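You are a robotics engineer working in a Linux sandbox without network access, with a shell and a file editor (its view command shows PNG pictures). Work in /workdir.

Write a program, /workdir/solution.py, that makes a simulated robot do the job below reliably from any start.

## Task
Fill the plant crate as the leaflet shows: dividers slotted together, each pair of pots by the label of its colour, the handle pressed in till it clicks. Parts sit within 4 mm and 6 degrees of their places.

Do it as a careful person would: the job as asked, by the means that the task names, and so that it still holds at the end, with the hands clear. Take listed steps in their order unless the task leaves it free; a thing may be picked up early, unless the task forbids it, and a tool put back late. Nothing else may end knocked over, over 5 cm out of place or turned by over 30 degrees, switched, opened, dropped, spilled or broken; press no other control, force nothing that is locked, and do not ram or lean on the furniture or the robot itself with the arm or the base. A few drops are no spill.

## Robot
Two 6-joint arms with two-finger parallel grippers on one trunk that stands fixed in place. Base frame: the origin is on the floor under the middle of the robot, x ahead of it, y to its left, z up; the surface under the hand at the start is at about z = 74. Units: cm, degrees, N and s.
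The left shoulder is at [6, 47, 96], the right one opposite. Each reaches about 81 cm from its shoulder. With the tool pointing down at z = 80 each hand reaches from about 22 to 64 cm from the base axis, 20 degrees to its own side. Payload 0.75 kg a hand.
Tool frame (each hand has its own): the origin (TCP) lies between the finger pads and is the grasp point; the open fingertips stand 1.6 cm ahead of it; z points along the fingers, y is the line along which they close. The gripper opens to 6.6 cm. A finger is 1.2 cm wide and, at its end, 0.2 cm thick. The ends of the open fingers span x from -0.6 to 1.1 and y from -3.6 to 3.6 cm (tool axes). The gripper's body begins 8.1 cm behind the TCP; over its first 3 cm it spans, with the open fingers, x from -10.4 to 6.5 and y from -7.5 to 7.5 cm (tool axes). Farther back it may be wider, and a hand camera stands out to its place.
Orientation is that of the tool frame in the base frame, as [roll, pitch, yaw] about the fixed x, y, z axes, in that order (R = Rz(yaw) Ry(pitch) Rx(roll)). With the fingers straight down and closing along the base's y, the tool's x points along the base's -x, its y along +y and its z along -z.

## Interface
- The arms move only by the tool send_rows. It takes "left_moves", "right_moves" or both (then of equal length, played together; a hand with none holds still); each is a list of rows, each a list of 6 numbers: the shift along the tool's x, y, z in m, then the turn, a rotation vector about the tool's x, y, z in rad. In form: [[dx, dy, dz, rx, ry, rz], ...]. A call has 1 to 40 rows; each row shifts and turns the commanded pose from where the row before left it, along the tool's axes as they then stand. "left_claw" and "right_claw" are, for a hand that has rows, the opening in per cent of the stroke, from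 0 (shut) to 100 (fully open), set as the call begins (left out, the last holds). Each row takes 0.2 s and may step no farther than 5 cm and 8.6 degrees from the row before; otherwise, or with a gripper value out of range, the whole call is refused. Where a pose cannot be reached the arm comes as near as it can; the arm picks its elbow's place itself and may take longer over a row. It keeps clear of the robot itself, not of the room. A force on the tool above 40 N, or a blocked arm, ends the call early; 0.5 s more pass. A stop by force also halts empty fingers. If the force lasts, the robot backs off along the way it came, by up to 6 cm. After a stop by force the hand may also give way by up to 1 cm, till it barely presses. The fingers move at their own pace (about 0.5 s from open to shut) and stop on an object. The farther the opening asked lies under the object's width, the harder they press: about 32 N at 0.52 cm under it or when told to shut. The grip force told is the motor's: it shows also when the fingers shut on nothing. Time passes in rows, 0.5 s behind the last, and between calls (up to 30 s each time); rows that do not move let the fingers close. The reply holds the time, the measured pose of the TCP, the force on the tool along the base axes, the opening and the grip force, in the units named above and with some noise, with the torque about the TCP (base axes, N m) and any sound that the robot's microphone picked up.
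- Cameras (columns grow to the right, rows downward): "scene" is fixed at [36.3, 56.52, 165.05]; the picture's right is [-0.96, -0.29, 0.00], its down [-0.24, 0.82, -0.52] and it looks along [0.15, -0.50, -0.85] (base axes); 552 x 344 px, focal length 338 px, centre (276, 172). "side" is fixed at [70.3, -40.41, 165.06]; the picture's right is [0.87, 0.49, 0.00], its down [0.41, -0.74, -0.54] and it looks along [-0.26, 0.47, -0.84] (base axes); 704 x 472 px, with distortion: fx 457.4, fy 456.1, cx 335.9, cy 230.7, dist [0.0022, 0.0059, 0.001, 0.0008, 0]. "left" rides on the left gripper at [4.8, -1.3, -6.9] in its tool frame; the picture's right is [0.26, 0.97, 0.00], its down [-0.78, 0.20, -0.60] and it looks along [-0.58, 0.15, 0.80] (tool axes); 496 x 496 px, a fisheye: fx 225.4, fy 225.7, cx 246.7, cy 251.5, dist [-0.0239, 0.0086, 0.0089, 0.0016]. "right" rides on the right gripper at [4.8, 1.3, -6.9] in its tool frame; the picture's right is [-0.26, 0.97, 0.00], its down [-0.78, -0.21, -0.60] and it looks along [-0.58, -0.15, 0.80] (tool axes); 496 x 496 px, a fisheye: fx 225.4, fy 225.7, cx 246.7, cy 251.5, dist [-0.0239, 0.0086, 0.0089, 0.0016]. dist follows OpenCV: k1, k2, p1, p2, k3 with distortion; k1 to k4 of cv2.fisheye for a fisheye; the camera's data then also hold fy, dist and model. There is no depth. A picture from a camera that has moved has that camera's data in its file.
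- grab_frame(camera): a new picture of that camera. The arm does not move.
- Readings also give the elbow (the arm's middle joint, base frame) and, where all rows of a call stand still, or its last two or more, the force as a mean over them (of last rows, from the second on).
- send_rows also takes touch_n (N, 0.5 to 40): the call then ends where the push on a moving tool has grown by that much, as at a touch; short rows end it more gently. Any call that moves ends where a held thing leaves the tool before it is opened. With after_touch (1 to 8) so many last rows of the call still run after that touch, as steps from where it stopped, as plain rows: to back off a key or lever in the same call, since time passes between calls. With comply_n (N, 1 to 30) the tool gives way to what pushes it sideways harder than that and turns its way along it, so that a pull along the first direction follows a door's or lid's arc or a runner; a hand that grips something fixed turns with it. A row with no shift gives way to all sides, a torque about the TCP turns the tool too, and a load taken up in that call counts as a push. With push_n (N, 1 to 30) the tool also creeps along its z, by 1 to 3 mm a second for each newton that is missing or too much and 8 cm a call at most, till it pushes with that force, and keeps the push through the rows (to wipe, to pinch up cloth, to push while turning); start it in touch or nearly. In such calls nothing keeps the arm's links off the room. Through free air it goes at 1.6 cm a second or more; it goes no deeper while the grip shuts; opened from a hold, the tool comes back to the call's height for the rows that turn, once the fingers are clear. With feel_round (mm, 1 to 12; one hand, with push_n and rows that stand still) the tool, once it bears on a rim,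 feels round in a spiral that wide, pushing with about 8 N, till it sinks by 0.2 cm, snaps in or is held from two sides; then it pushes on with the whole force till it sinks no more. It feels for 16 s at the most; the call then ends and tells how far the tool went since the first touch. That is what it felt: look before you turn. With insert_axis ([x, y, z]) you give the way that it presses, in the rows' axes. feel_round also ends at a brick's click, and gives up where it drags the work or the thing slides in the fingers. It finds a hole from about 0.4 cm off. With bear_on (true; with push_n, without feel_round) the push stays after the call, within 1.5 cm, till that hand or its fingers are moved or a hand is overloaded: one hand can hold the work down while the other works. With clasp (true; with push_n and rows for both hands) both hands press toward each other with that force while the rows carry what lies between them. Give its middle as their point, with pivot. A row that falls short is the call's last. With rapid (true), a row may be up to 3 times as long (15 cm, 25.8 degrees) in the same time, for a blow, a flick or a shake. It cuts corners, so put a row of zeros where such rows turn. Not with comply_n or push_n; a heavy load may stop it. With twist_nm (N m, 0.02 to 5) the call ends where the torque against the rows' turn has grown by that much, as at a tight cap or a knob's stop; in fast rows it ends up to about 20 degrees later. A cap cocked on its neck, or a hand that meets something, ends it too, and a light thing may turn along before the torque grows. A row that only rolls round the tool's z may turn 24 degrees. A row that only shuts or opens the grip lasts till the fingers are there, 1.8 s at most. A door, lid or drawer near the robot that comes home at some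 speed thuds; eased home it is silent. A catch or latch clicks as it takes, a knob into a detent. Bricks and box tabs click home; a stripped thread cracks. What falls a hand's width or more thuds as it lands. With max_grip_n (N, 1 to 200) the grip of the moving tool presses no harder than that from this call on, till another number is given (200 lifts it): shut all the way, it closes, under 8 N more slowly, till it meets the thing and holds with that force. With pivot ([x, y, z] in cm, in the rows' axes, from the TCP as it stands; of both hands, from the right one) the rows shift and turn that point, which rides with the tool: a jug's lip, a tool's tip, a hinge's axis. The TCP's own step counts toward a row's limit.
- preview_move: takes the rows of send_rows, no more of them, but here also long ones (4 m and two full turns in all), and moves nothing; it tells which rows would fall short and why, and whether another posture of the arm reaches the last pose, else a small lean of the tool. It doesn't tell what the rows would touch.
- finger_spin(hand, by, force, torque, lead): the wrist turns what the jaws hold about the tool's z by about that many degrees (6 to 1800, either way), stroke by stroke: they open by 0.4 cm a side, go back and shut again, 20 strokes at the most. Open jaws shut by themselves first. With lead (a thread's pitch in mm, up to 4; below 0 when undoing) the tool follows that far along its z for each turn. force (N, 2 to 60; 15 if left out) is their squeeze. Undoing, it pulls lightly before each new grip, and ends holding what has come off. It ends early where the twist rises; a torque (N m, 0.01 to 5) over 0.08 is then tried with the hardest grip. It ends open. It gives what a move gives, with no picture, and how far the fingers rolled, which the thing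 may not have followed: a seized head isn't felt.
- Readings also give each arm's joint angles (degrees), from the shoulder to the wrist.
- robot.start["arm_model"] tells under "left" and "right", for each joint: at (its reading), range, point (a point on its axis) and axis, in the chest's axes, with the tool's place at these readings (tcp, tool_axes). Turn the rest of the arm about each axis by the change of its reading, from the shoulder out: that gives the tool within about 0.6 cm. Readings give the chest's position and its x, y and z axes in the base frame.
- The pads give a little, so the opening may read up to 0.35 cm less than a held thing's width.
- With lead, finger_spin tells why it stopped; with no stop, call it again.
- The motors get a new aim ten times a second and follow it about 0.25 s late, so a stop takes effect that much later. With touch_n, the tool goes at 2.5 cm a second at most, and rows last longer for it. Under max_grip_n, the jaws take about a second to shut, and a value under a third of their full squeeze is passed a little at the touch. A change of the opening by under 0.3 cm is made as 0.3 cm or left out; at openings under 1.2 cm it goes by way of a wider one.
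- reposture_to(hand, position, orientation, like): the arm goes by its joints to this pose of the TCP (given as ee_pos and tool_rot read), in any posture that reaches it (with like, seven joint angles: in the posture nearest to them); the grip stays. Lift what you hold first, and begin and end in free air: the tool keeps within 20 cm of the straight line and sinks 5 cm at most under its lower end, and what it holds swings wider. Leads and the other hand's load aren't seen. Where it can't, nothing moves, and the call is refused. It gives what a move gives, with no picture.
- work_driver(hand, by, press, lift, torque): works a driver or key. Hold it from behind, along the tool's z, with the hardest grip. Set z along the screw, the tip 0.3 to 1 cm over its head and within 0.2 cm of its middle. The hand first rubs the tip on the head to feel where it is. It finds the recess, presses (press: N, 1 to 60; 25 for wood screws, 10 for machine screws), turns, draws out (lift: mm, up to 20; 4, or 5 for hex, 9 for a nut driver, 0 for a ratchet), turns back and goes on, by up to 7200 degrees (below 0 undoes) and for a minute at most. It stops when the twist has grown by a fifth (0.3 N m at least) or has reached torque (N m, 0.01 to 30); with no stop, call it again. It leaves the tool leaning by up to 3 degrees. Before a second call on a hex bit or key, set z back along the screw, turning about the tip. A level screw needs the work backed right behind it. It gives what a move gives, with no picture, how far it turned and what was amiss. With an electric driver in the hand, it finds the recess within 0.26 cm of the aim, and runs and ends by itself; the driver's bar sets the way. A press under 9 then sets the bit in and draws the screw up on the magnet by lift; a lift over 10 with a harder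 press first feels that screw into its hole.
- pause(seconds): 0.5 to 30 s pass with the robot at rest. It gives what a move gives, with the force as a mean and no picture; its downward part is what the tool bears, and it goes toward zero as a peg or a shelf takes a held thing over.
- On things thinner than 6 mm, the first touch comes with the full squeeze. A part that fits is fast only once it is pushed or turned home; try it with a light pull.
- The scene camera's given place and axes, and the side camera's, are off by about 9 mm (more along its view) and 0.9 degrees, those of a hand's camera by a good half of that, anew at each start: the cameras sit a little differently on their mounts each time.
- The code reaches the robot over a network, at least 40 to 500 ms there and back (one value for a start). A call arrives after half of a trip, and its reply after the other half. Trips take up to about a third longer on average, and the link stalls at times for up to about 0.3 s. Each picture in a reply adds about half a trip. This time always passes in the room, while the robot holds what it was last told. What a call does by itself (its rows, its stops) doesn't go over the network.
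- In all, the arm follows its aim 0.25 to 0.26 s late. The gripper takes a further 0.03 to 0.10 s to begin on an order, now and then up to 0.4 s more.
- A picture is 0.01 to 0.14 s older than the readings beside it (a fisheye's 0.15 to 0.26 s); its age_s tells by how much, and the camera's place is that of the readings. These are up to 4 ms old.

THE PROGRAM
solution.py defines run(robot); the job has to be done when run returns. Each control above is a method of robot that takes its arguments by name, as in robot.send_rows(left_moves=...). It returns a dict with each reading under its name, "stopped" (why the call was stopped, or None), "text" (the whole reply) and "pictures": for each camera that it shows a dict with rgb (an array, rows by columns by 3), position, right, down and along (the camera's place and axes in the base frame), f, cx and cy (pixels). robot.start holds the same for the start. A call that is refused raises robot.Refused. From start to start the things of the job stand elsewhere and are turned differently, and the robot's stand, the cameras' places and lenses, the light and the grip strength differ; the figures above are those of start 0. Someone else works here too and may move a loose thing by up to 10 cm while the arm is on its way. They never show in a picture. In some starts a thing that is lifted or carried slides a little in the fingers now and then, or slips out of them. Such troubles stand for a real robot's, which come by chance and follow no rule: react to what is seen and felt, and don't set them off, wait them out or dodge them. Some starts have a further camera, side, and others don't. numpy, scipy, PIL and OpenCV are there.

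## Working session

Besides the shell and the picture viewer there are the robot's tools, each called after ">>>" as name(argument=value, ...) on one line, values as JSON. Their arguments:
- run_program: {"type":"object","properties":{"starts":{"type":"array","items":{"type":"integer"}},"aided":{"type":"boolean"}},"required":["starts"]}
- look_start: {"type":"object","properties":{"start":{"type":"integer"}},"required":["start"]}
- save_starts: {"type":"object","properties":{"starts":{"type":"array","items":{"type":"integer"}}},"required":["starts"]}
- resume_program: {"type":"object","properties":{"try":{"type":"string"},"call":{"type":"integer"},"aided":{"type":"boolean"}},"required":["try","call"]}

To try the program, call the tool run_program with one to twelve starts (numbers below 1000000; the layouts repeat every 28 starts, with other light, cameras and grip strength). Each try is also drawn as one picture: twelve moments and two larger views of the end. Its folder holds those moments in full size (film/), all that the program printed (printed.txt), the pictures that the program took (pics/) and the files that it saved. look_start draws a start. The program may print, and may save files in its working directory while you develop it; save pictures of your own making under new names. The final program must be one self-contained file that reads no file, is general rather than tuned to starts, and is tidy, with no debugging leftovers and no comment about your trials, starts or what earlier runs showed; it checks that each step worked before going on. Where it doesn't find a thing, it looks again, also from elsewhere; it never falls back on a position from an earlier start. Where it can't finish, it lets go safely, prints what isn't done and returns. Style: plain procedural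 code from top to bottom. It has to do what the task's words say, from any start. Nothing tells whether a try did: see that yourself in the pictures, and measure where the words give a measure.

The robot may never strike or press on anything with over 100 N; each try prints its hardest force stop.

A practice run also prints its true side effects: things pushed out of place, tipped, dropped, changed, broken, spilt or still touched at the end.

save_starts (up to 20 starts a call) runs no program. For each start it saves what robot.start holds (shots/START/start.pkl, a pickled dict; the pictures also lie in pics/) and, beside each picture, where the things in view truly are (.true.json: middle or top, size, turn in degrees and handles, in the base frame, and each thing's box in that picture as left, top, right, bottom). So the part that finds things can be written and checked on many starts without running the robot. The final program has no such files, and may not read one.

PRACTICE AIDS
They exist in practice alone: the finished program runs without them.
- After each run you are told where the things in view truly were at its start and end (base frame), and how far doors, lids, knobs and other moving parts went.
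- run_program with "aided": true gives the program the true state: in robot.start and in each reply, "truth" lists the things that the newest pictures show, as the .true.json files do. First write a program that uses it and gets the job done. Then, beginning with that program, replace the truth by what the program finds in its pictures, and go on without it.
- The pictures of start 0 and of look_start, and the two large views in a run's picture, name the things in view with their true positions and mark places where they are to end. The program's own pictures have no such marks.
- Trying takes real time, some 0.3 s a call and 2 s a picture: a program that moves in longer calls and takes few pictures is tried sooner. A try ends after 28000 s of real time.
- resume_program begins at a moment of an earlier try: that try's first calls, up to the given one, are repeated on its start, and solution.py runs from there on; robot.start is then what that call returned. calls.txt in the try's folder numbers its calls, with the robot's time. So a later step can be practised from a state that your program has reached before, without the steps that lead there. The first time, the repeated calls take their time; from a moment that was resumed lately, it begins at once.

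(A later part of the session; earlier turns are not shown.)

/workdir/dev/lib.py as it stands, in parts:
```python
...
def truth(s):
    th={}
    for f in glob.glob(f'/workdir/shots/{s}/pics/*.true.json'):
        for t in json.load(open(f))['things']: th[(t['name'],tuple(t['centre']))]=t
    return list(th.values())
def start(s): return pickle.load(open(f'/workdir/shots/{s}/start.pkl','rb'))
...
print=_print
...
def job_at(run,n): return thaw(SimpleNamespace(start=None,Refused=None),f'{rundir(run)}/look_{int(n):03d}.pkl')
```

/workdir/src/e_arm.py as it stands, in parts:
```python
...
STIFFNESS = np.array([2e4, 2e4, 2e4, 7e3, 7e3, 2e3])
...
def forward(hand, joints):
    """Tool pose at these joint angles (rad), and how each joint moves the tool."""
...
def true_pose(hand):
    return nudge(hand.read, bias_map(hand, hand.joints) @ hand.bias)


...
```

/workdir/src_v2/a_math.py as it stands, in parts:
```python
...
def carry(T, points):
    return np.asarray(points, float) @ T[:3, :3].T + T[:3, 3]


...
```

View /workdir/start0/pics/000_side.png

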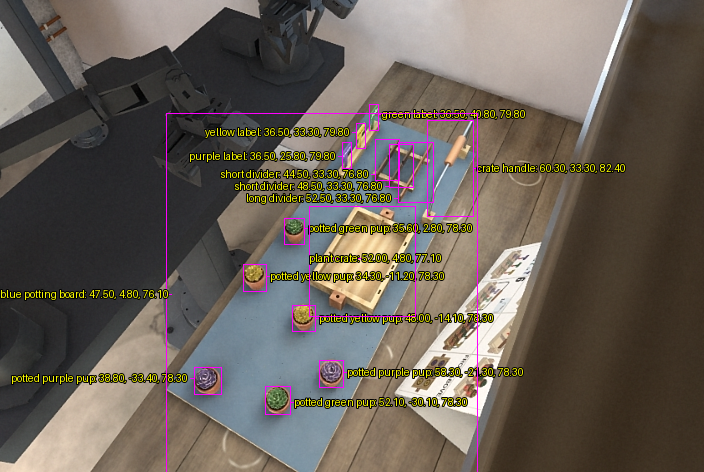

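```bash
cd /workdir; cat dev/sum.sh dev/show.py dev/lib.py; ls dev; ls runs | tail -20; sed -n 1,400p runs/028_start26/log.txt | grep -n -v "^  look" | sed -n 60,200p | cut -c1-170
```

```text
#!/bin/sh
# sum.sh run : the unusual lines of each log
for d in /workdir/runs/$1*; do echo "== $(basename $d)"; grep -E "TROUBLE|SLIDE|STOP|KEY|CRATE|Stopped|held\?|^pots" $d/log.txt | grep -vE "heard snap|stops so far|KEY.*stopped in" | cut -c1-${2:-140} | head -${3:-30}; done
# show.py run n[:cam][:x0,y0,x1,y1] ... [-s scale] [-c cols] [-raw]   (crop in the turned picture)
from lib import *
import sys
a=sys.argv[1:]; s=2; cols=2; raw=False
if '-s' in a: i=a.index('-s'); s=float(a[i+1]); del a[i:i+2]
if '-c' in a: i=a.index('-c'); cols=int(a[i+1]); del a[i:i+2]
if '-raw' in a: a.remove('-raw'); raw=True
ims=[]
for w in a[1:]:
    w=w.split(':'); job=job_at(a[0],w[0])
    for p,c,_ in job.views:
        if len(w)>1 and w[1] and c[0]!=w[1]: continue
        im=(cv2.resize(p['rgb'][:,:,::-1],None,fx=s,fy=s,interpolation=cv2.INTER_CUBIC) if raw else draw(p,c,job.things,job.poses,s=s))[::-1,::-1]
        x0,y0,x1,y1=[int(float(v)*s) for v in (w[2].split(',') if len(w)>2 else (0,100,496,496))]
        im=im[y0:y1,x0:x1].copy(); cv2.putText(im,f'{w[0]} {c}',(3,14),0,0.5,(0,255,255),1); ims.append(im)
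H=max(i.shape[0] for i in ims);W=max(i.shape[1] for i in ims)
ims=[np.pad(i,((0,H-i.shape[0]),(0,W-i.shape[1]),(0,0))) for i in ims]; cols=min(cols,len(ims))
while len(ims)%cols: ims.append(ims[0]*0)
cv2.imwrite('/workdir/dev/m1.png',np.vstack([np.hstack(ims[i:i+cols]) for i in range(0,len(ims),cols)]))
import glob,pickle,json,os,time
for _f in sorted(glob.glob('/workdir/src/[a-y]_*.py')): exec(compile(open(_f).read(),_f,'exec'))
np.set_printoptions(precision=2,suppress=True,linewidth=200)
def load(f):
    c=json.load(open(f[:-4]+'.json')); c['rgb']=cv2.imread(f)[:,:,::-1].copy(); return c
def cam_pose(c): return pose(c['position'],Rotation.from_matrix(np.array([c['right'],c['down'],c['along']]).T).as_matrix())
def truth(s):
    th={}
    for f in glob.glob(f'/workdir/shots/{s}/pics/*.true.json'):
        for t in json.load(open(f))['things']: th[(t['name'],tuple(t['centre']))]=t
    return list(th.values())
def start(s): return pickle.load(open(f'/workdir/shots/{s}/start.pkl','rb'))
def draw(pic,cam,things,poses,names=None,s=3):
    im=cv2.resize(pic['rgb'][:,:,::-1],None,fx=s,fy=s,interpolation=cv2.INTER_CUBIC)
    for n in names or things:
        if not len(things[n]['edges']): continue
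        l=scan(pic,cam,n,things,poses,2)
        if l is None: continue
        o,t=nearest_edges(l['strength'])
        for (u,v),oo,tt in zip(l['uv'],o,t):
            cv2.circle(im,(int((u+.5)*s*16-8),int((v+.5)*s*16-8)),int(7*s),(0,255,0) if abs(oo)<.9 and tt>.3 else (0,0,255),-1,cv2.LINE_AA,4)
    return im
exec(compile(open('/workdir/dev/harness.py').read(),'harness','exec'))
print=_print
def rundir(n): return sorted(glob.glob(f'/workdir/runs/{n}*'))[-1] if '_' not in n else sorted(glob.glob(f'/workdir/runs/{n.split("_")[0]}*_start{n.split("_")[1]}'))[-1]
def job_at(run,n): return thaw(SimpleNamespace(start=None,Refused=None),f'{rundir(run)}/look_{int(n):03d}.pkl')
an1.py
an2.py
an3.py
an4.py
an5.py
cal1.pkl
cal1.py
cal2.pkl
cal2.py
cal3.py
cal4.py
cal5.py
cal6.py
cal7.py
calmodel.py
cam.py
exp_base.py
harness.py
kin.py
lib.py
m1.png
m2.png
m3.png
mont.py
o_004_002.png
o_004_005.png
o_004_007.png
o_004_011.png
o_004_013.png
o_004_017.png
o_004_019.png
o_004_024.png
o_004_026.png
o_004_029.png
o_004_031.png
o_004_035.png
o_004_037.png
o_004_039.png
o_004_043.png
o_004_045.png
o_004_049.png
o_007_005.png
o_007_007.png
o_007_010.png
o_007_013.png
o_007_015.png
o_007_018.png
o_007_020.png
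o_007_023.png
o_007_025.png
o_007_027.png
o_007_030.png
o_007_032.png
o_007_035.png
o_007_039.png
o_007_041.png
o_007_044.png
o_007_046.png
o_007_050.png
o_007_052.png
o_007_055.png
o_007_057.png
o_007_059.png
o_007_063.png
o_007_066.png
o_007_068.png
o_007_072.png
o_007_075.png
o_007_079.png
o_007_081.png
o_007_084.png
o_007_086.png
o_007_089.png
o_007_091.png
show.py
sum.sh
t_board.py
t_crop.py
t_h2.py
t_hand.py
t_lying.py
t_reach.py
t_survey.py
tab.py
x1.py
x10.py
x11.py
x2.py
x3.py
x4.py
x5.py
x6.py
x7.py
x8.py
x9.py
019_start3
020_start21
021_start21
022_start0
023_start21
024_start0
024_start21
024_start3
025_start21
025_start3
026_start3
027_start0
027_start21
027_start3
028_start0
028_start12
028_start14
028_start21
028_start26
028_start4
93:   gap 4.39
97:  pot? [  9. -17.] 0.7 0.92 [  9.08 -16.89   2.22] 1.0
98:pot 5 [  9.08 -16.89   0.02] 1.0 [81.  0.  0.]
100:   grasp miss [-0.07  0.64  0.4   0.21  0.02  0.12]
101:   gap 4.42
104:   held? (1,) 0.51
105:   held? (3, 1) 0.51
106:   held? (8, 2.5) 0.5
108:   pot over [0.03 0.22 5.76]
110:pot 5 seated [0.   1.14 0.32 0.15 0.05 0.31]
111:STEP 7 purple pot checkpoint 134
113:   grasp miss [-0.85  1.79 -0.14 -0.03  0.17  0.05]
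114:   gap 4.42
118:   pot over [-0.36  1.15  4.5 ]
120:pot 3 seated [-0.76  0.03 -1.54 -0.14  0.29  0.09]
121:STEP 8 purple pot checkpoint 149
123:   grasp miss [ 1.18 -0.58  0.04 -0.16  0.11  0.14]
124:   gap 4.42
128:   pot over [0.13 0.73 3.28]
130:pot 1 seated [-0.57 -0.5   0.6   0.03  0.    0.01]
131:STEP 9 green pot checkpoint 165
133:   grasp miss [ 0.56  1.63  1.23  0.21 -0.12  0.11]
134:   gap 4.42
138:   pot over [1.42 0.25 4.4 ]
140:pot 2 seated [-1.78  0.88  1.19  0.08 -0.07  0.09]
141:STEP 10 green pot checkpoint 180
143:   grasp miss [ 1.53  0.2   0.85  0.   -0.15 -0.13]
144:   gap 4.42
148:   pot over [0.92 0.1  3.8 ]
150:pot 6 seated [ 0.22  1.16  0.3   0.3  -0.19  0.05]
151:STEP 11 yellow pot checkpoint 193
153:   grasp miss [ 0.66  1.32  0.21  0.15  0.05 -0.02]
154:   gap 4.42
158:   pot over [-1.32 -0.03  3.67]
160:pot 4 seated [-1.09  2.28  0.27  0.3  -0.09  0.1 ]
161:STEP 12 yellow pot checkpoint 209
163:pots [np.float64(0.8), np.float64(0.9), np.float64(1.0), np.float64(1.8), np.float64(1.1), np.float64(2.5)]
164:STEP 13 centring the pots checkpoint 211
166:   grasp miss [ 0.54 -0.56  0.51  0.19  0.07 -0.03]
167:   gap 0.17
170:checkpoint 221
172:   hover [2.41 0.61 6.38]
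174:   entered [ 2.91 -2.28  0.23]
176:   hover [1.51 0.23 7.64]
178:   entered [ 3.64 -4.04  0.31]
180:   hover [ 2.33 -0.67  4.71]
182:   entered [ 2.77 -3.36  0.14]
184:   hover [3.2  0.34 4.54]
186:   entered [ 2.35 -1.77  0.2 ]
188:   hover [3.71 1.98 7.05]
190:   entered [ 2.53 -1.44  0.21]
191:TROUBLE 254 the label 2 doesn't go in
192:checkpoint 254
194:checkpoint 257
196:   hover [ 3.52 -1.8   6.51]
198:   entered [ 2.14 -3.18  0.23]
200:   hover [ 3.85 -0.36  6.89]
202:   entered [ 3.17 -3.4   0.22]
204:   hover [3.21 0.29 6.67]
206:   entered [ -0.52  -0.3  -12.22]
208:   lowered [ 1.03 -1.69  0.67]
210:label 2 seated [ 0.5  -1.78  0.37 -0.62 -0.46  0.1 ]
211:STEP 14 yellow label checkpoint 281
213:   grasp miss [-0.47 -0.16  1.65  0.29 -0.23  0.14]
214:   gap 0.17
217:checkpoint 290
219:   hover [ 1.13 -1.49  5.31]
221:   entered [ 2.94 -0.88  0.29]
223:   hover [ 3.7  -0.67  5.34]
225:   entered [ 3.88 -2.55  0.48]
227:   hover [ 2.99 -0.33  6.03]
229:   entered [ 4.32 -2.93  0.7 ]
231:   hover [2.49 1.58 6.28]
233:   entered [ -0.26  -0.11 -13.62]
235:   lowered [ 1.11 -1.36  0.96]
237:label 3 seated [ 1.11 -1.47  0.59 -0.51 -1.94  0.93]
238:STEP 15 green label checkpoint 320
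240:   grasp miss [-0.49 -1.9   0.24 -0.03 -0.04  0.17]
241:   gap 0.17
244:checkpoint 329
246:   hover [ 4.72 -0.14  7.82]
248:   entered [ 2.76 -4.52  0.24]
250:   hover [3.26 2.35 6.1 ]
252:   entered [ 4.06 -3.14  0.15]
254:   hover [ 3.02 -0.04  6.78]
256:   entered [ 4.33 -3.15  0.19]
258:   hover [2.77 2.12 5.08]
260:   entered [ 4.95 -1.62  0.07]
262:   hover [ 3.25 -0.32  5.6 ]
264:   entered [ 5.24 -3.33  0.08]
265:TROUBLE 360 the label 1 doesn't go in
266:checkpoint 360
268:checkpoint 363
270:   hover [2.05 0.42 5.86]
272:   entered [ 5.01 -1.39  0.02]
274:   hover [ 3.11 -0.18  6.06]
276:   entered [ 2.72 -2.89 -0.02]
278:   hover [ 2.12 -1.3   7.41]
280:   entered [ 2.97 -3.24 -0.  ]
282:   hover [3.68 1.85 5.65]
284:   entered [ 5.1  -2.12  0.  ]
286:   hover [3.85 0.41 7.83]
288:   entered [ 2.97 -3.56  0.12]
289:TROUBLE 393 the label 1 doesn't go in
290:checkpoint 393
292:checkpoint 396
294:   hover [ 3.71 -0.47  5.87]
296:   entered [ 2.84 -3.47  0.13]
298:   hover [3.19 0.96 6.76]
300:   entered [ 2.47 -4.26  0.28]
302:   hover [1.92 0.93 6.56]
304:   entered [ 3.07 -4.36  0.4 ]
306:   hover [ 2.16 -2.59  8.03]
308:   entered [ 3.9  -2.28  0.38]
310:   hover [ 2.72 -1.29  5.79]
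312:   entered [ -0.65  -0.28 -10.1 ]
314:   lowered [ 0.83 -1.13  0.79]
316:label 1 seated [ 0.45 -1.19  0.14 -0.21 -0.04  0.22]
317:STEP 16 purple label checkpoint 432
319:   grasp miss [-1.05  1.71  0.7   0.14  0.3   0.5 ]
320:   gap 1.72
322:  STOP 441 stopped in row 7 (left hand): the force on the tool passed its limit at 40 N (the readings are from after the stop); the commanded pose is now the measured
323:  KEY 441 stops so far 1, the hardest at 40 N
324:  KEY 441 stopped in row 7 (left hand) the force on the tool passed its limit at 40 N (the readings are from after the stop); the commanded pose is now the measured o
325:   held? (1,) 0.26
326:   held? (3, 1) 0.24
327:   held? (8, 2.5) 0.5
328:   SLIDE handle [-0.19  1.22  0.96] [-11.3   -1.4   -0.61]
330:checkpoint 443
331:  STOP 444 stopped in row 4 (left hand): the force on the tool passed its limit at 40 N (the readings are from after the stop); the commanded pose is now the measured
332:  KEY 444 stops so far 2, the hardest at 40 N
333:  KEY 444 stopped in row 4 (left hand) the force on the tool passed its limit at 40 N (the readings are from after the stop); the commanded pose is now the measured o
334:   held? (1,) 0.42
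335:   held? (3, 1) 0.31
336:   held? (8, 2.5) 0.33
337:   SLIDE handle [ 0.19 -0.71  2.05] [-1.56  2.65 -0.37]
339:   hover [204.66 324.13  11.98 210.56 325.16  -9.38]
340:  STOP 447 stopped in row 9 (left hand): the force on the tool passed its limit at 40 N (the readings are from after the stop); the commanded pose is now the measured
341:  KEY 447 stops so far 3, the hardest at 40 N
342:  KEY 447 stopped in row 9 (left hand) the force on the tool passed its limit at 40 N (the readings are from after the stop); the commanded pose is now the measured o
343:   held? (1,) 0.3
```

```bash
cd /workdir/dev; cat > t_comp.py <<'E'
from lib import *
for run,n in (('028_26',221),('028_26',290),('028_26',329)):
    job=job_at(run,n); h=job.hands[0]
    T,J=forward(h,h.joints)
    foot=carry(true_pose(h)@h.grip,(0,0,0)); r=foot-true_pose(h)[:3,3]
    Jf=J[:3]+np.cross(J[3:].T,r).T
    R=job.poses['crate'][:3,:3]
    Jf=R.T@Jf
    C=Jf@np.diag(1/STIFFNESS)@Jf.T
    print(run,n,np.degrees(h.joints),'lean',np.degrees(np.arccos(-T[2,2])));print(np.array2string(C*10,precision=2));print(np.array2string(np.linalg.inv(C)/10,precision=2)); print(Jf)
E
python3 t_comp.py; grep -n "checkpoint\|STEP" ../runs/028_start14/log.txt | tail -22; grep -v "^  look" ../runs/028_start14/log.txt | grep -A400 "STEP 13" | head -90 | cut -c1-80 | paste - - -
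```

```text
028_26 221 [ 47.9  58.   29.8  14.8  74.9 -44.5] lean 22.704028875088095
[[ 2.75  0.79  0.68]
 [ 0.79  2.07 -1.05]
 [ 0.68 -1.05  2.91]]
[[ 0.51 -0.31 -0.23]
 [-0.31  0.78  0.36]
 [-0.23  0.36  0.53]]
[[-52.08 -10.28 -17.54 -20.55 -19.7   -2.54]
 [-39.77  11.34  19.38 -18.3   19.62   0.01]
 [  0.02 -65.3  -36.7    5.45  -6.54  -0.05]]
028_26 290 [ 45.9  49.9  46.4   9.5  74.2 -46.9] lean 13.338511351005705
[[ 2.5   0.55  0.73]
 [ 0.55  2.2  -0.93]
 [ 0.73 -0.93  2.4 ]]
[[ 0.52 -0.24 -0.25]
 [-0.24  0.65  0.32]
 [-0.25  0.32  0.62]]
[[-45.44 -11.7  -22.   -19.48 -20.58  -1.67]
 [-39.61  11.94  22.51 -19.55  19.5   -0.01]
 [  0.03 -60.18 -33.39   3.4   -3.45  -0.  ]]
028_26 329 [ 40.7  38.9  66.   11.3  67.4 -53.9] lean 13.208537053042397
[[ 2.34  0.32  0.77]
 [ 0.32  2.13 -0.83]
 [ 0.77 -0.83  2.06]]
[[ 0.55 -0.19 -0.28]
 [-0.19  0.62  0.32]
 [-0.28  0.32  0.72]]
[[-38.63 -12.37 -27.28 -16.37 -22.76  -1.87]
 [-39.67  10.48  23.18 -20.74  16.81   0.04]
 [  0.03 -55.23 -31.74   3.62  -2.51   0.01]]
74:STEP 5 long divider checkpoint 86
75:STEP 6 making way for the pots checkpoint 87
101:STEP 7 purple pot checkpoint 117
111:STEP 8 purple pot checkpoint 130
122:STEP 9 green pot checkpoint 145
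132:STEP 10 green pot checkpoint 159
145:STEP 11 yellow pot checkpoint 173
155:STEP 12 yellow pot checkpoint 187
158:STEP 13 centring the pots checkpoint 189
164:checkpoint 199
173:STEP 14 yellow label checkpoint 211
179:checkpoint 220
201:checkpoint 250
203:checkpoint 253
212:STEP 15 green label checkpoint 265
218:checkpoint 274
240:checkpoint 304
242:checkpoint 307
259:STEP 16 purple label checkpoint 331
265:checkpoint 340
273:STEP 17 handle checkpoint 355
280:STEP 18 pressing the handle home checkpoint 369
STEP 13 centring the pots checkpoint 189	   grasp miss [-1.36  0.89 -0.84  0.16  0.07  0.19]	   gap 0.18
checkpoint 199	   hover [1.8  0.1  5.95]	   entered [ -0.46   0.02 -10.77]
   lowered [ 0.69 -1.51  0.82]	label 2 seated [ 0.44 -1.71  0.39 -0.5  -0.1  -0.17]	STEP 14 yellow label checkpoint 211
   grasp miss [ 0.11 -0.23 -1.03 -0.08  0.28 -0.13]	   gap 0.18	checkpoint 220
   hover [2.56 1.77 5.61]	   entered [ 2.71 -3.31  0.65]	   hover [ 2.28 -0.5   6.64]
   entered [ 2.42 -3.63  0.84]	   hover [2.96 1.06 6.73]	   entered [ 2.68 -3.02  0.56]
   hover [2.99 0.56 5.91]	   entered [ 2.45 -3.33  0.86]	   hover [2.04 0.26 6.72]
   entered [ 2.24 -3.37  0.68]	TROUBLE 250 the label 3 doesn't go in	checkpoint 250
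checkpoint 253	   hover [2.08 0.19 7.81]	   entered [  0.53  -0.98 -12.73]
   lowered [ 0.92 -1.1   0.56]	label 3 seated [ 0.51 -1.25  0.5  -0.33 -2.17  0.29]	STEP 15 green label checkpoint 265
   grasp miss [-0.1  -0.79 -0.88  0.14  0.01 -0.02]	   gap 0.18	checkpoint 274
   hover [3.69 0.6  6.64]	   entered [ 3.64 -1.77  0.15]	   hover [2.36 0.23 5.61]
   entered [ 2.24 -4.19  0.31]	   hover [0.5  2.29 6.62]	   entered [ 3.67 -3.19  1.02]
   hover [3.56 1.1  6.4 ]	   entered [ 2.58 -3.22  0.72]	   hover [0.98 2.37 5.98]
   entered [ 2.28 -3.33  1.43]	TROUBLE 304 the label 1 doesn't go in	checkpoint 304
checkpoint 307	   hover [2.52 1.17 7.36]	   entered [ 3.93 -3.16  0.72]
   hover [ 3.34 -0.27  6.53]	   entered [ 2.09 -3.55  0.57]	   hover [2.06 1.39 5.86]
   entered [ -0.83  -0.53 -11.58]	   lowered [ 0.24 -1.6   0.88]	label 1 seated [ 0.34 -1.67  0.3  -0.41 -1.55 -0.38]
STEP 16 purple label checkpoint 331	   grasp miss [ 0.81  1.72  0.3   0.1  -0.05  0.21]	   gap 1.67
checkpoint 340	   hover [1.14 1.03 4.84 2.   1.03 4.25]	   entered [ -0.17   1.05 -12.75   0.32   1.05 -12.61]
handle seated [ 0.2   0.16  1.33 -0.06 -0.18  0.08]	STEP 17 handle checkpoint 355	   press 12 [-1.2   1.2  -1.2  -0.01  0.1   0.09] [10.4, -15.0, 17.2] 1.12
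  KEY 365 heard snap	   press 18 [-1.    1.7  -1.8   0.1   0.01 -0.1 ] [2.5, -3.3, 18.1] 1.19	handle pressed [ 0.53  0.16 -0.04 -0.07 -0.24  0.18] snap
STEP 18 pressing the handle home checkpoint 369		
```

```bash
cd /workdir/dev; grep -v "^  look" ../runs/028_start12/log.txt | cut -c1-220 | head -60; python3 - <<'E'
from lib import *
s=start(0); print(s['arm_model']['right']['range'], s['arm_model']['left']['range'])
for k in range(28):
    th=truth(k); b=[t for t in th if 'board' in t['name']][0]; c=[t for t in th if t['name']=='plant crate'][0]
    print(k,b['centre'][:2],round(b['yaw']),c['centre'][:2],round(c['yaw']),' '.join(f"({t['centre'][0]:.0f},{t['centre'][1]:.0f})" for t in sorted(th,key=lambda t:-t['centre'][1]) if 'pup' in t['name']), start(k)['chest position'])
E
```

```text
left cal 0.95
right cal 0.95
locate left 0 0.87
crate 0.87
locate right 0 0.9
label votes [[21.0, 0.0, 0.0], [0.0, 0.0, 14.0], [0.0, 21.0, 0.0]]
STEP 0 finding the kit checkpoint 10
  pot? [ 12. -27.] 0.72 0.77 [ 10.56 -26.39   2.19] 1.0
  pot? [ 12. -37.] 0.72 0.71 [ 10.53 -35.37   2.2 ] 1.0
  pot? [  1. -20.] 0.69 0.83 [  1.72 -20.55   2.21] 1.0
  pot? [-13.   9.] 0.63 0.82 [-13.39   9.75   2.18] 1.0
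  pot? [-14. -18.] 0.43 0.97 [-14.34 -18.43   2.19] 1.0
  pot? [25. -7.] 0.2 0.37 [28.76 -5.54  0.84] 0.18
  pot? [ 3. -8.] 0.2 0.2 [ 1.38 -9.17  2.06] 0.18
  pot? [ 0. -7.] 0.19 0.22 [-0.21 -8.92  2.01] 0.18
  pot? [25. -3.] 0.17 0.41 [28.45 -2.24  0.83] 0.18
  pot? [ 6. -5.] 0.15 0.34 [ 8.88 -3.78  2.05] 0.18
pot 1 [ 10.56 -26.39  -0.01] 1.0 [ 0. 89.  0.]
pot 2 [ 10.53 -35.37   0.  ] 1.0 [87.  0.  0.]
pot 3 [  1.73 -20.55   0.01] 1.0 [  0.   5. 118.]
pot 4 [-13.39   9.75  -0.02] 1.0 [  0. 117.   0.]
pot 5 [-14.34 -18.43  -0.01] 1.0 [53.  0.  0.]
  pot? [-13. -37.] 0.66 0.89 [-13.15 -37.24   2.22] 1.0
pot 6 [-13.15 -37.24   0.02] 1.0 [ 0.  0. 91.]
STEP 1 finding the pots checkpoint 12
   grasp miss [-1.04 -0.18  1.09 -0.27  0.35  0.04]
   gap 4.44
   grasp miss [ 0.03  2.06  0.51  0.1  -0.22 -0.2 ]
   gap 4.44
   gap 1.07
crate at [-0.08  0.08  0.    0.   -0.    0.74] 0.6 0.6
STEP 2 bringing the crate within reach checkpoint 45
   grasp miss [-0.59  0.2  -0.56  0.46 -0.01  0.04]
   gap 0.3
checkpoint 54
   hover [-1.89  1.3   6.   -2.06  1.31  4.99]
   entered [ -0.99   0.99 -12.22  -0.8    0.99 -12.44]
   lowered [-1.01  1.16  0.66 -1.09  1.16  1.3 ]
first short divider seated [-1.23 -1.06  1.31 -0.37 -0.23 -0.21]
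STEP 3 first short divider checkpoint 66
   grasp miss [ 0.56 -0.23  0.2   0.23 -0.02 -0.18]
   gap 0.3
checkpoint 75
   hover [-3.12  0.67  6.3  -2.85  0.67  6.13]
   entered [ -0.18   0.13 -11.38   0.48   0.13 -11.48]
   lowered [ 0.4   1.01  0.3  -0.08  1.02  1.26]
second short divider seated [-1.05 -0.6   0.71 -0.27 -0.65 -0.27]
STEP 4 second short divider checkpoint 87
   grasp miss [-0.57 -0.38  0.21  0.19 -0.1  -0.08]
   gap 0.3
checkpoint 96
   hover [ 1.54 -0.16  5.32 -0.14 -0.11  9.56]
   entered [ -0.38   1.16 -12.96  -0.01   1.16 -12.96]
   lowered [-0.57 -0.07  0.31 -0.39 -0.07  0.62]
long divider seated [-0.41 -0.17  0.42 -0.12  0.12 -0.12]
STEP 5 long divider checkpoint 108
STEP 6 making way for the pots checkpoint 109
   grasp miss [ 0.36 -0.5   1.32 -0.11  0.03 -0.06]
   gap 4.4
   pot over [-0.65  0.55  0.7 ]
[[-175.0, 175.0], [-104.0, 70.0], [0.0, 0.0], [2.0, 178.0], [-175.0, 175.0], [-105.0, 126.0], [-175.0, 175.0]] [[-175.0, 175.0], [-104.0, 70.0], [0.0, 0.0], [2.0, 178.0], [-175.0, 175.0], [-105.0, 126.0], [-175.0, 175.0]]
0 [47.5, 4.8] -90 [52.0, 4.8] -90 (36,3) (34,-11) (48,-14) (58,-21) (52,-30) (39,-33) [0.0, 0.01, 96.0]
1 [42.5, -5.2] -90 [47.0, -5.2] -90 (28,-17) (28,-26) (54,-31) (34,-32) (46,-36) (38,-38) [-0.01, -0.01, 96.02]
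2 [47.5, 4.8] -90 [52.0, 4.8] -90 (33,-9) (37,-18) (49,-22) (61,-25) (58,-34) (37,-38) [-0.0, 0.01, 95.98]
3 [52.5, -0.2] -90 [57.0, -0.2] -90 (40,-21) (56,-29) (64,-29) (42,-32) (51,-38) (63,-42) [0.0, -0.0, 95.99]
4 [52.5, -5.2] -90 [57.0, -5.2] -90 (43,-16) (45,-31) (67,-37) (57,-40) (45,-45) (52,-47) [-0.01, -0.01, 95.99]
5 [52.5, -0.2] -90 [57.0, -0.2] -90 (40,-1) (37,-11) (55,-28) (37,-31) (50,-37) (65,-37) [-0.0, 0.01, 96.02]
6 [47.5, 4.8] -90 [52.0, 4.8] -90 (32,-12) (52,-15) (39,-20) (60,-28) (50,-29) (44,-37) [0.0, 0.0, 96.02]
7 [42.5, 4.8] -90 [47.0, 4.8] -90 (33,15) (42,-17) (52,-22) (30,-24) (38,-27) (52,-33) [0.0, -0.0, 96.0]
8 [47.5, 4.8] -90 [52.0, 4.8] -90 (40,-8) (32,-16) (55,-24) (44,-25) (52,-32) (38,-34) [-0.02, -0.02, 96.0]
9 [42.5, -5.2] -90 [47.0, -5.2] -90 (34,5) (29,-32) (56,-38) (28,-41) (47,-43) (39,-47) [-0.0, 0.02, 96.01]
10 [52.5, -0.2] -90 [57.0, -0.2] -90 (40,-8) (48,-18) (37,-25) (55,-31) (38,-34) (66,-36) [0.01, -0.0, 96.0]
11 [47.5, -5.2] -90 [52.0, -5.2] -90 (33,-6) (37,-18) (55,-23) (62,-34) (34,-34) (56,-41) [0.0, -0.0, 96.01]
12 [42.5, 9.8] -90 [47.0, 9.8] -90 (29,20) (28,-9) (44,-11) (53,-16) (53,-26) (30,-28) [-0.0, 0.0, 96.02]
13 [47.5, -5.2] -90 [52.0, -5.2] -90 (33,-2) (43,-26) (49,-33) (60,-34) (34,-34) (46,-44) [-0.01, -0.02, 96.0]
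14 [47.5, -0.2] -90 [52.0, -0.2] -90 (36,-17) (51,-25) (35,-27) (59,-31) (58,-39) (42,-46) [0.0, -0.01, 96.01]
15 [42.5, 4.8] -90 [47.0, 4.8] -90 (52,-14) (29,-16) (48,-23) (28,-24) (49,-31) (36,-38) [0.0, -0.0, 96.0]
16 [47.5, 9.8] -90 [52.0, 9.8] -90 (34,14) (49,-16) (39,-18) (58,-19) (32,-30) (44,-32) [-0.0, 0.01, 96.02]
17 [47.5, 4.8] -90 [52.0, 4.8] -90 (44,-17) (32,-17) (57,-20) (52,-31) (34,-32) (44,-35) [0.01, 0.0, 96.0]
18 [47.5, 4.8] -90 [52.0, 4.8] -90 (34,3) (32,-7) (60,-21) (42,-26) (56,-31) (42,-38) [-0.0, -0.0, 96.01]
19 [42.5, -5.2] -90 [47.0, -5.2] -90 (31,-27) (53,-35) (29,-39) (38,-41) (53,-42) (47,-47) [-0.0, 0.02, 95.99]
20 [47.5, 4.8] -90 [52.0, 4.8] -90 (34,2) (47,-16) (52,-24) (32,-28) (56,-30) (39,-36) [0.0, 0.0, 96.0]
21 [42.5, -0.2] -90 [47.0, -0.2] -90 (29,-2) (31,-9) (29,-30) (57,-32) (39,-32) (47,-38) [-0.02, 0.0, 96.0]
22 [52.5, 4.8] -90 [57.0, 4.8] -90 (50,-15) (65,-21) (38,-23) (65,-28) (43,-31) (61,-36) [0.0, -0.02, 95.99]
23 [42.5, -0.2] -90 [47.0, -0.2] -90 (31,-9) (29,-20) (34,-29) (48,-31) (56,-33) (27,-38) [-0.01, 0.01, 96.0]
24 [42.5, -0.2] -90 [47.0, -0.2] -90 (27,-5) (31,-13) (47,-20) (36,-23) (54,-32) (45,-33) [-0.01, -0.0, 96.0]
25 [47.5, -5.2] -90 [52.0, -5.2] -90 (56,-24) (57,-35) (32,-41) (60,-43) (47,-47) (40,-48) [0.0, 0.01, 96.0]
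26 [47.5, 4.8] -90 [52.0, 4.8] -90 (37,1) (34,-19) (55,-23) (54,-32) (35,-32) (46,-41) [0.01, -0.01, 96.0]
27 [47.5, 4.8] -90 [52.0, 4.8] -90 (39,-5) (60,-22) (43,-24) (61,-30) (33,-34) (48,-34) [0.01, 0.0, 95.99]
```

```bash
cd /workdir/dev; grep -v "^  look" ../runs/028_start12/log.txt | cut -c1-250 | sed -n 60,130p; tail -5 ../runs/028_start12/printed.txt; ls ../runs/028_start12/*.png ../runs/028_start12/film | head -20
```

```text
   pot over [-0.65  0.55  0.7 ]
pot 2 seated [-0.32 -0.47  1.02  0.1  -0.02 -0.29]
STEP 7 purple pot checkpoint 125
   grasp miss [-0.44  0.95  2.36  0.05 -0.18 -0.09]
   gap 4.44
   pot over [-0.46  0.89  3.76]
pot 5 seated [ 0.63  2.28  3.04  0.2  -0.24 -0.26]
STEP 8 purple pot checkpoint 138
TROUBLE 140 the pot 4 is not where it was
checkpoint 140
  pot? [-9. 11.] 0.59 0.76 [-6.83 13.1   2.14] 1.0
pot 4 [-6.83 13.11 -0.06] 1.0 [ 0. 83.  0.]
  KEY 143 right hand out of reach, approached as far as the arm can row 4 (row 4: joint 2 at its end (1 is at the shoulder); short by 0.5 cm and 0.0 degrees)
   grasp miss [ -7.39 -14.82  15.19   0.11  -0.21   0.09]
TROUBLE 145 the fingers missed the pot 4
checkpoint 145
  KEY 148 right hand out of reach, approached as far as the arm can row 4 (row 4: joint 2 at its end (1 is at the shoulder); short by 0.5 cm and 0.0 degrees)
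   grasp miss [ -7.68 -10.96  22.81   0.96  -0.18  -0.06]
  STOP 150 stopped in row 3 (right hand): the force on the tool passed its limit at 40 N (the readings are from after the stop); the commanded pose is now the measured one
  KEY 150 stops so far 1, the hardest at 40 N
  KEY 150 stopped in row 3 (right hand) the force on the tool passed its limit at 40 N (the readings are from after the stop); the commanded pose is now the measured one
TROUBLE 150 the fingers missed the pot 4
checkpoint 150
  KEY 151 stops so far 1, the hardest at 40 N
  KEY 153 right hand out of reach, approached as far as the arm can row 4 (row 4: joint 2 at its end (1 is at the shoulder); short by 0.7 cm and 0.0 degrees)
  KEY 153 stops so far 1, the hardest at 40 N
   grasp miss [ -5.27 -12.95  22.46   0.72  -0.36   0.01]
  KEY 154 stops so far 1, the hardest at 40 N
  KEY 155 stops so far 1, the hardest at 40 N
TROUBLE 155 the fingers missed the pot 4
checkpoint 155
  KEY 156 stops so far 1, the hardest at 40 N
  KEY 158 right hand out of reach, approached as far as the arm can row 4 (row 4: joint 2 at its end (1 is at the shoulder); short by 0.6 cm and 0.0 degrees)
  KEY 158 stops so far 1, the hardest at 40 N
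   grasp miss [ -5.05 -14.03  19.79   0.21  -0.12   0.19]
  KEY 159 stops so far 1, the hardest at 40 N
  KEY 160 stops so far 1, the hardest at 40 N
TROUBLE 160 the fingers missed the pot 4
checkpoint 160
Stopped, as the fingers missed the pot 4. Not done: green pot, green pot, yellow pot, yellow pot, centring the pots, yellow label, green label, purple label, handle, pressing the handle home.
  KEY 161 stops so far 1, the hardest at 40 N
  KEY 162 stops so far 1, the hardest at 40 N
Stopped, as the fingers missed the pot 4. Not done: green pot, green pot, yellow pot, yellow pot, centring the pots, yellow label, green label, purple label, handle, pressing the handle home.
../runs/028_start12/film.png

../runs/028_start12/film:
00_0s.png
01_18s.png
02_39s.png
03_60s.png
04_79s.png
05_102s.png
06_119s.png
07_146s.png
08_181s.png
09_220s.png
10_262s.png
11_301s.png
```

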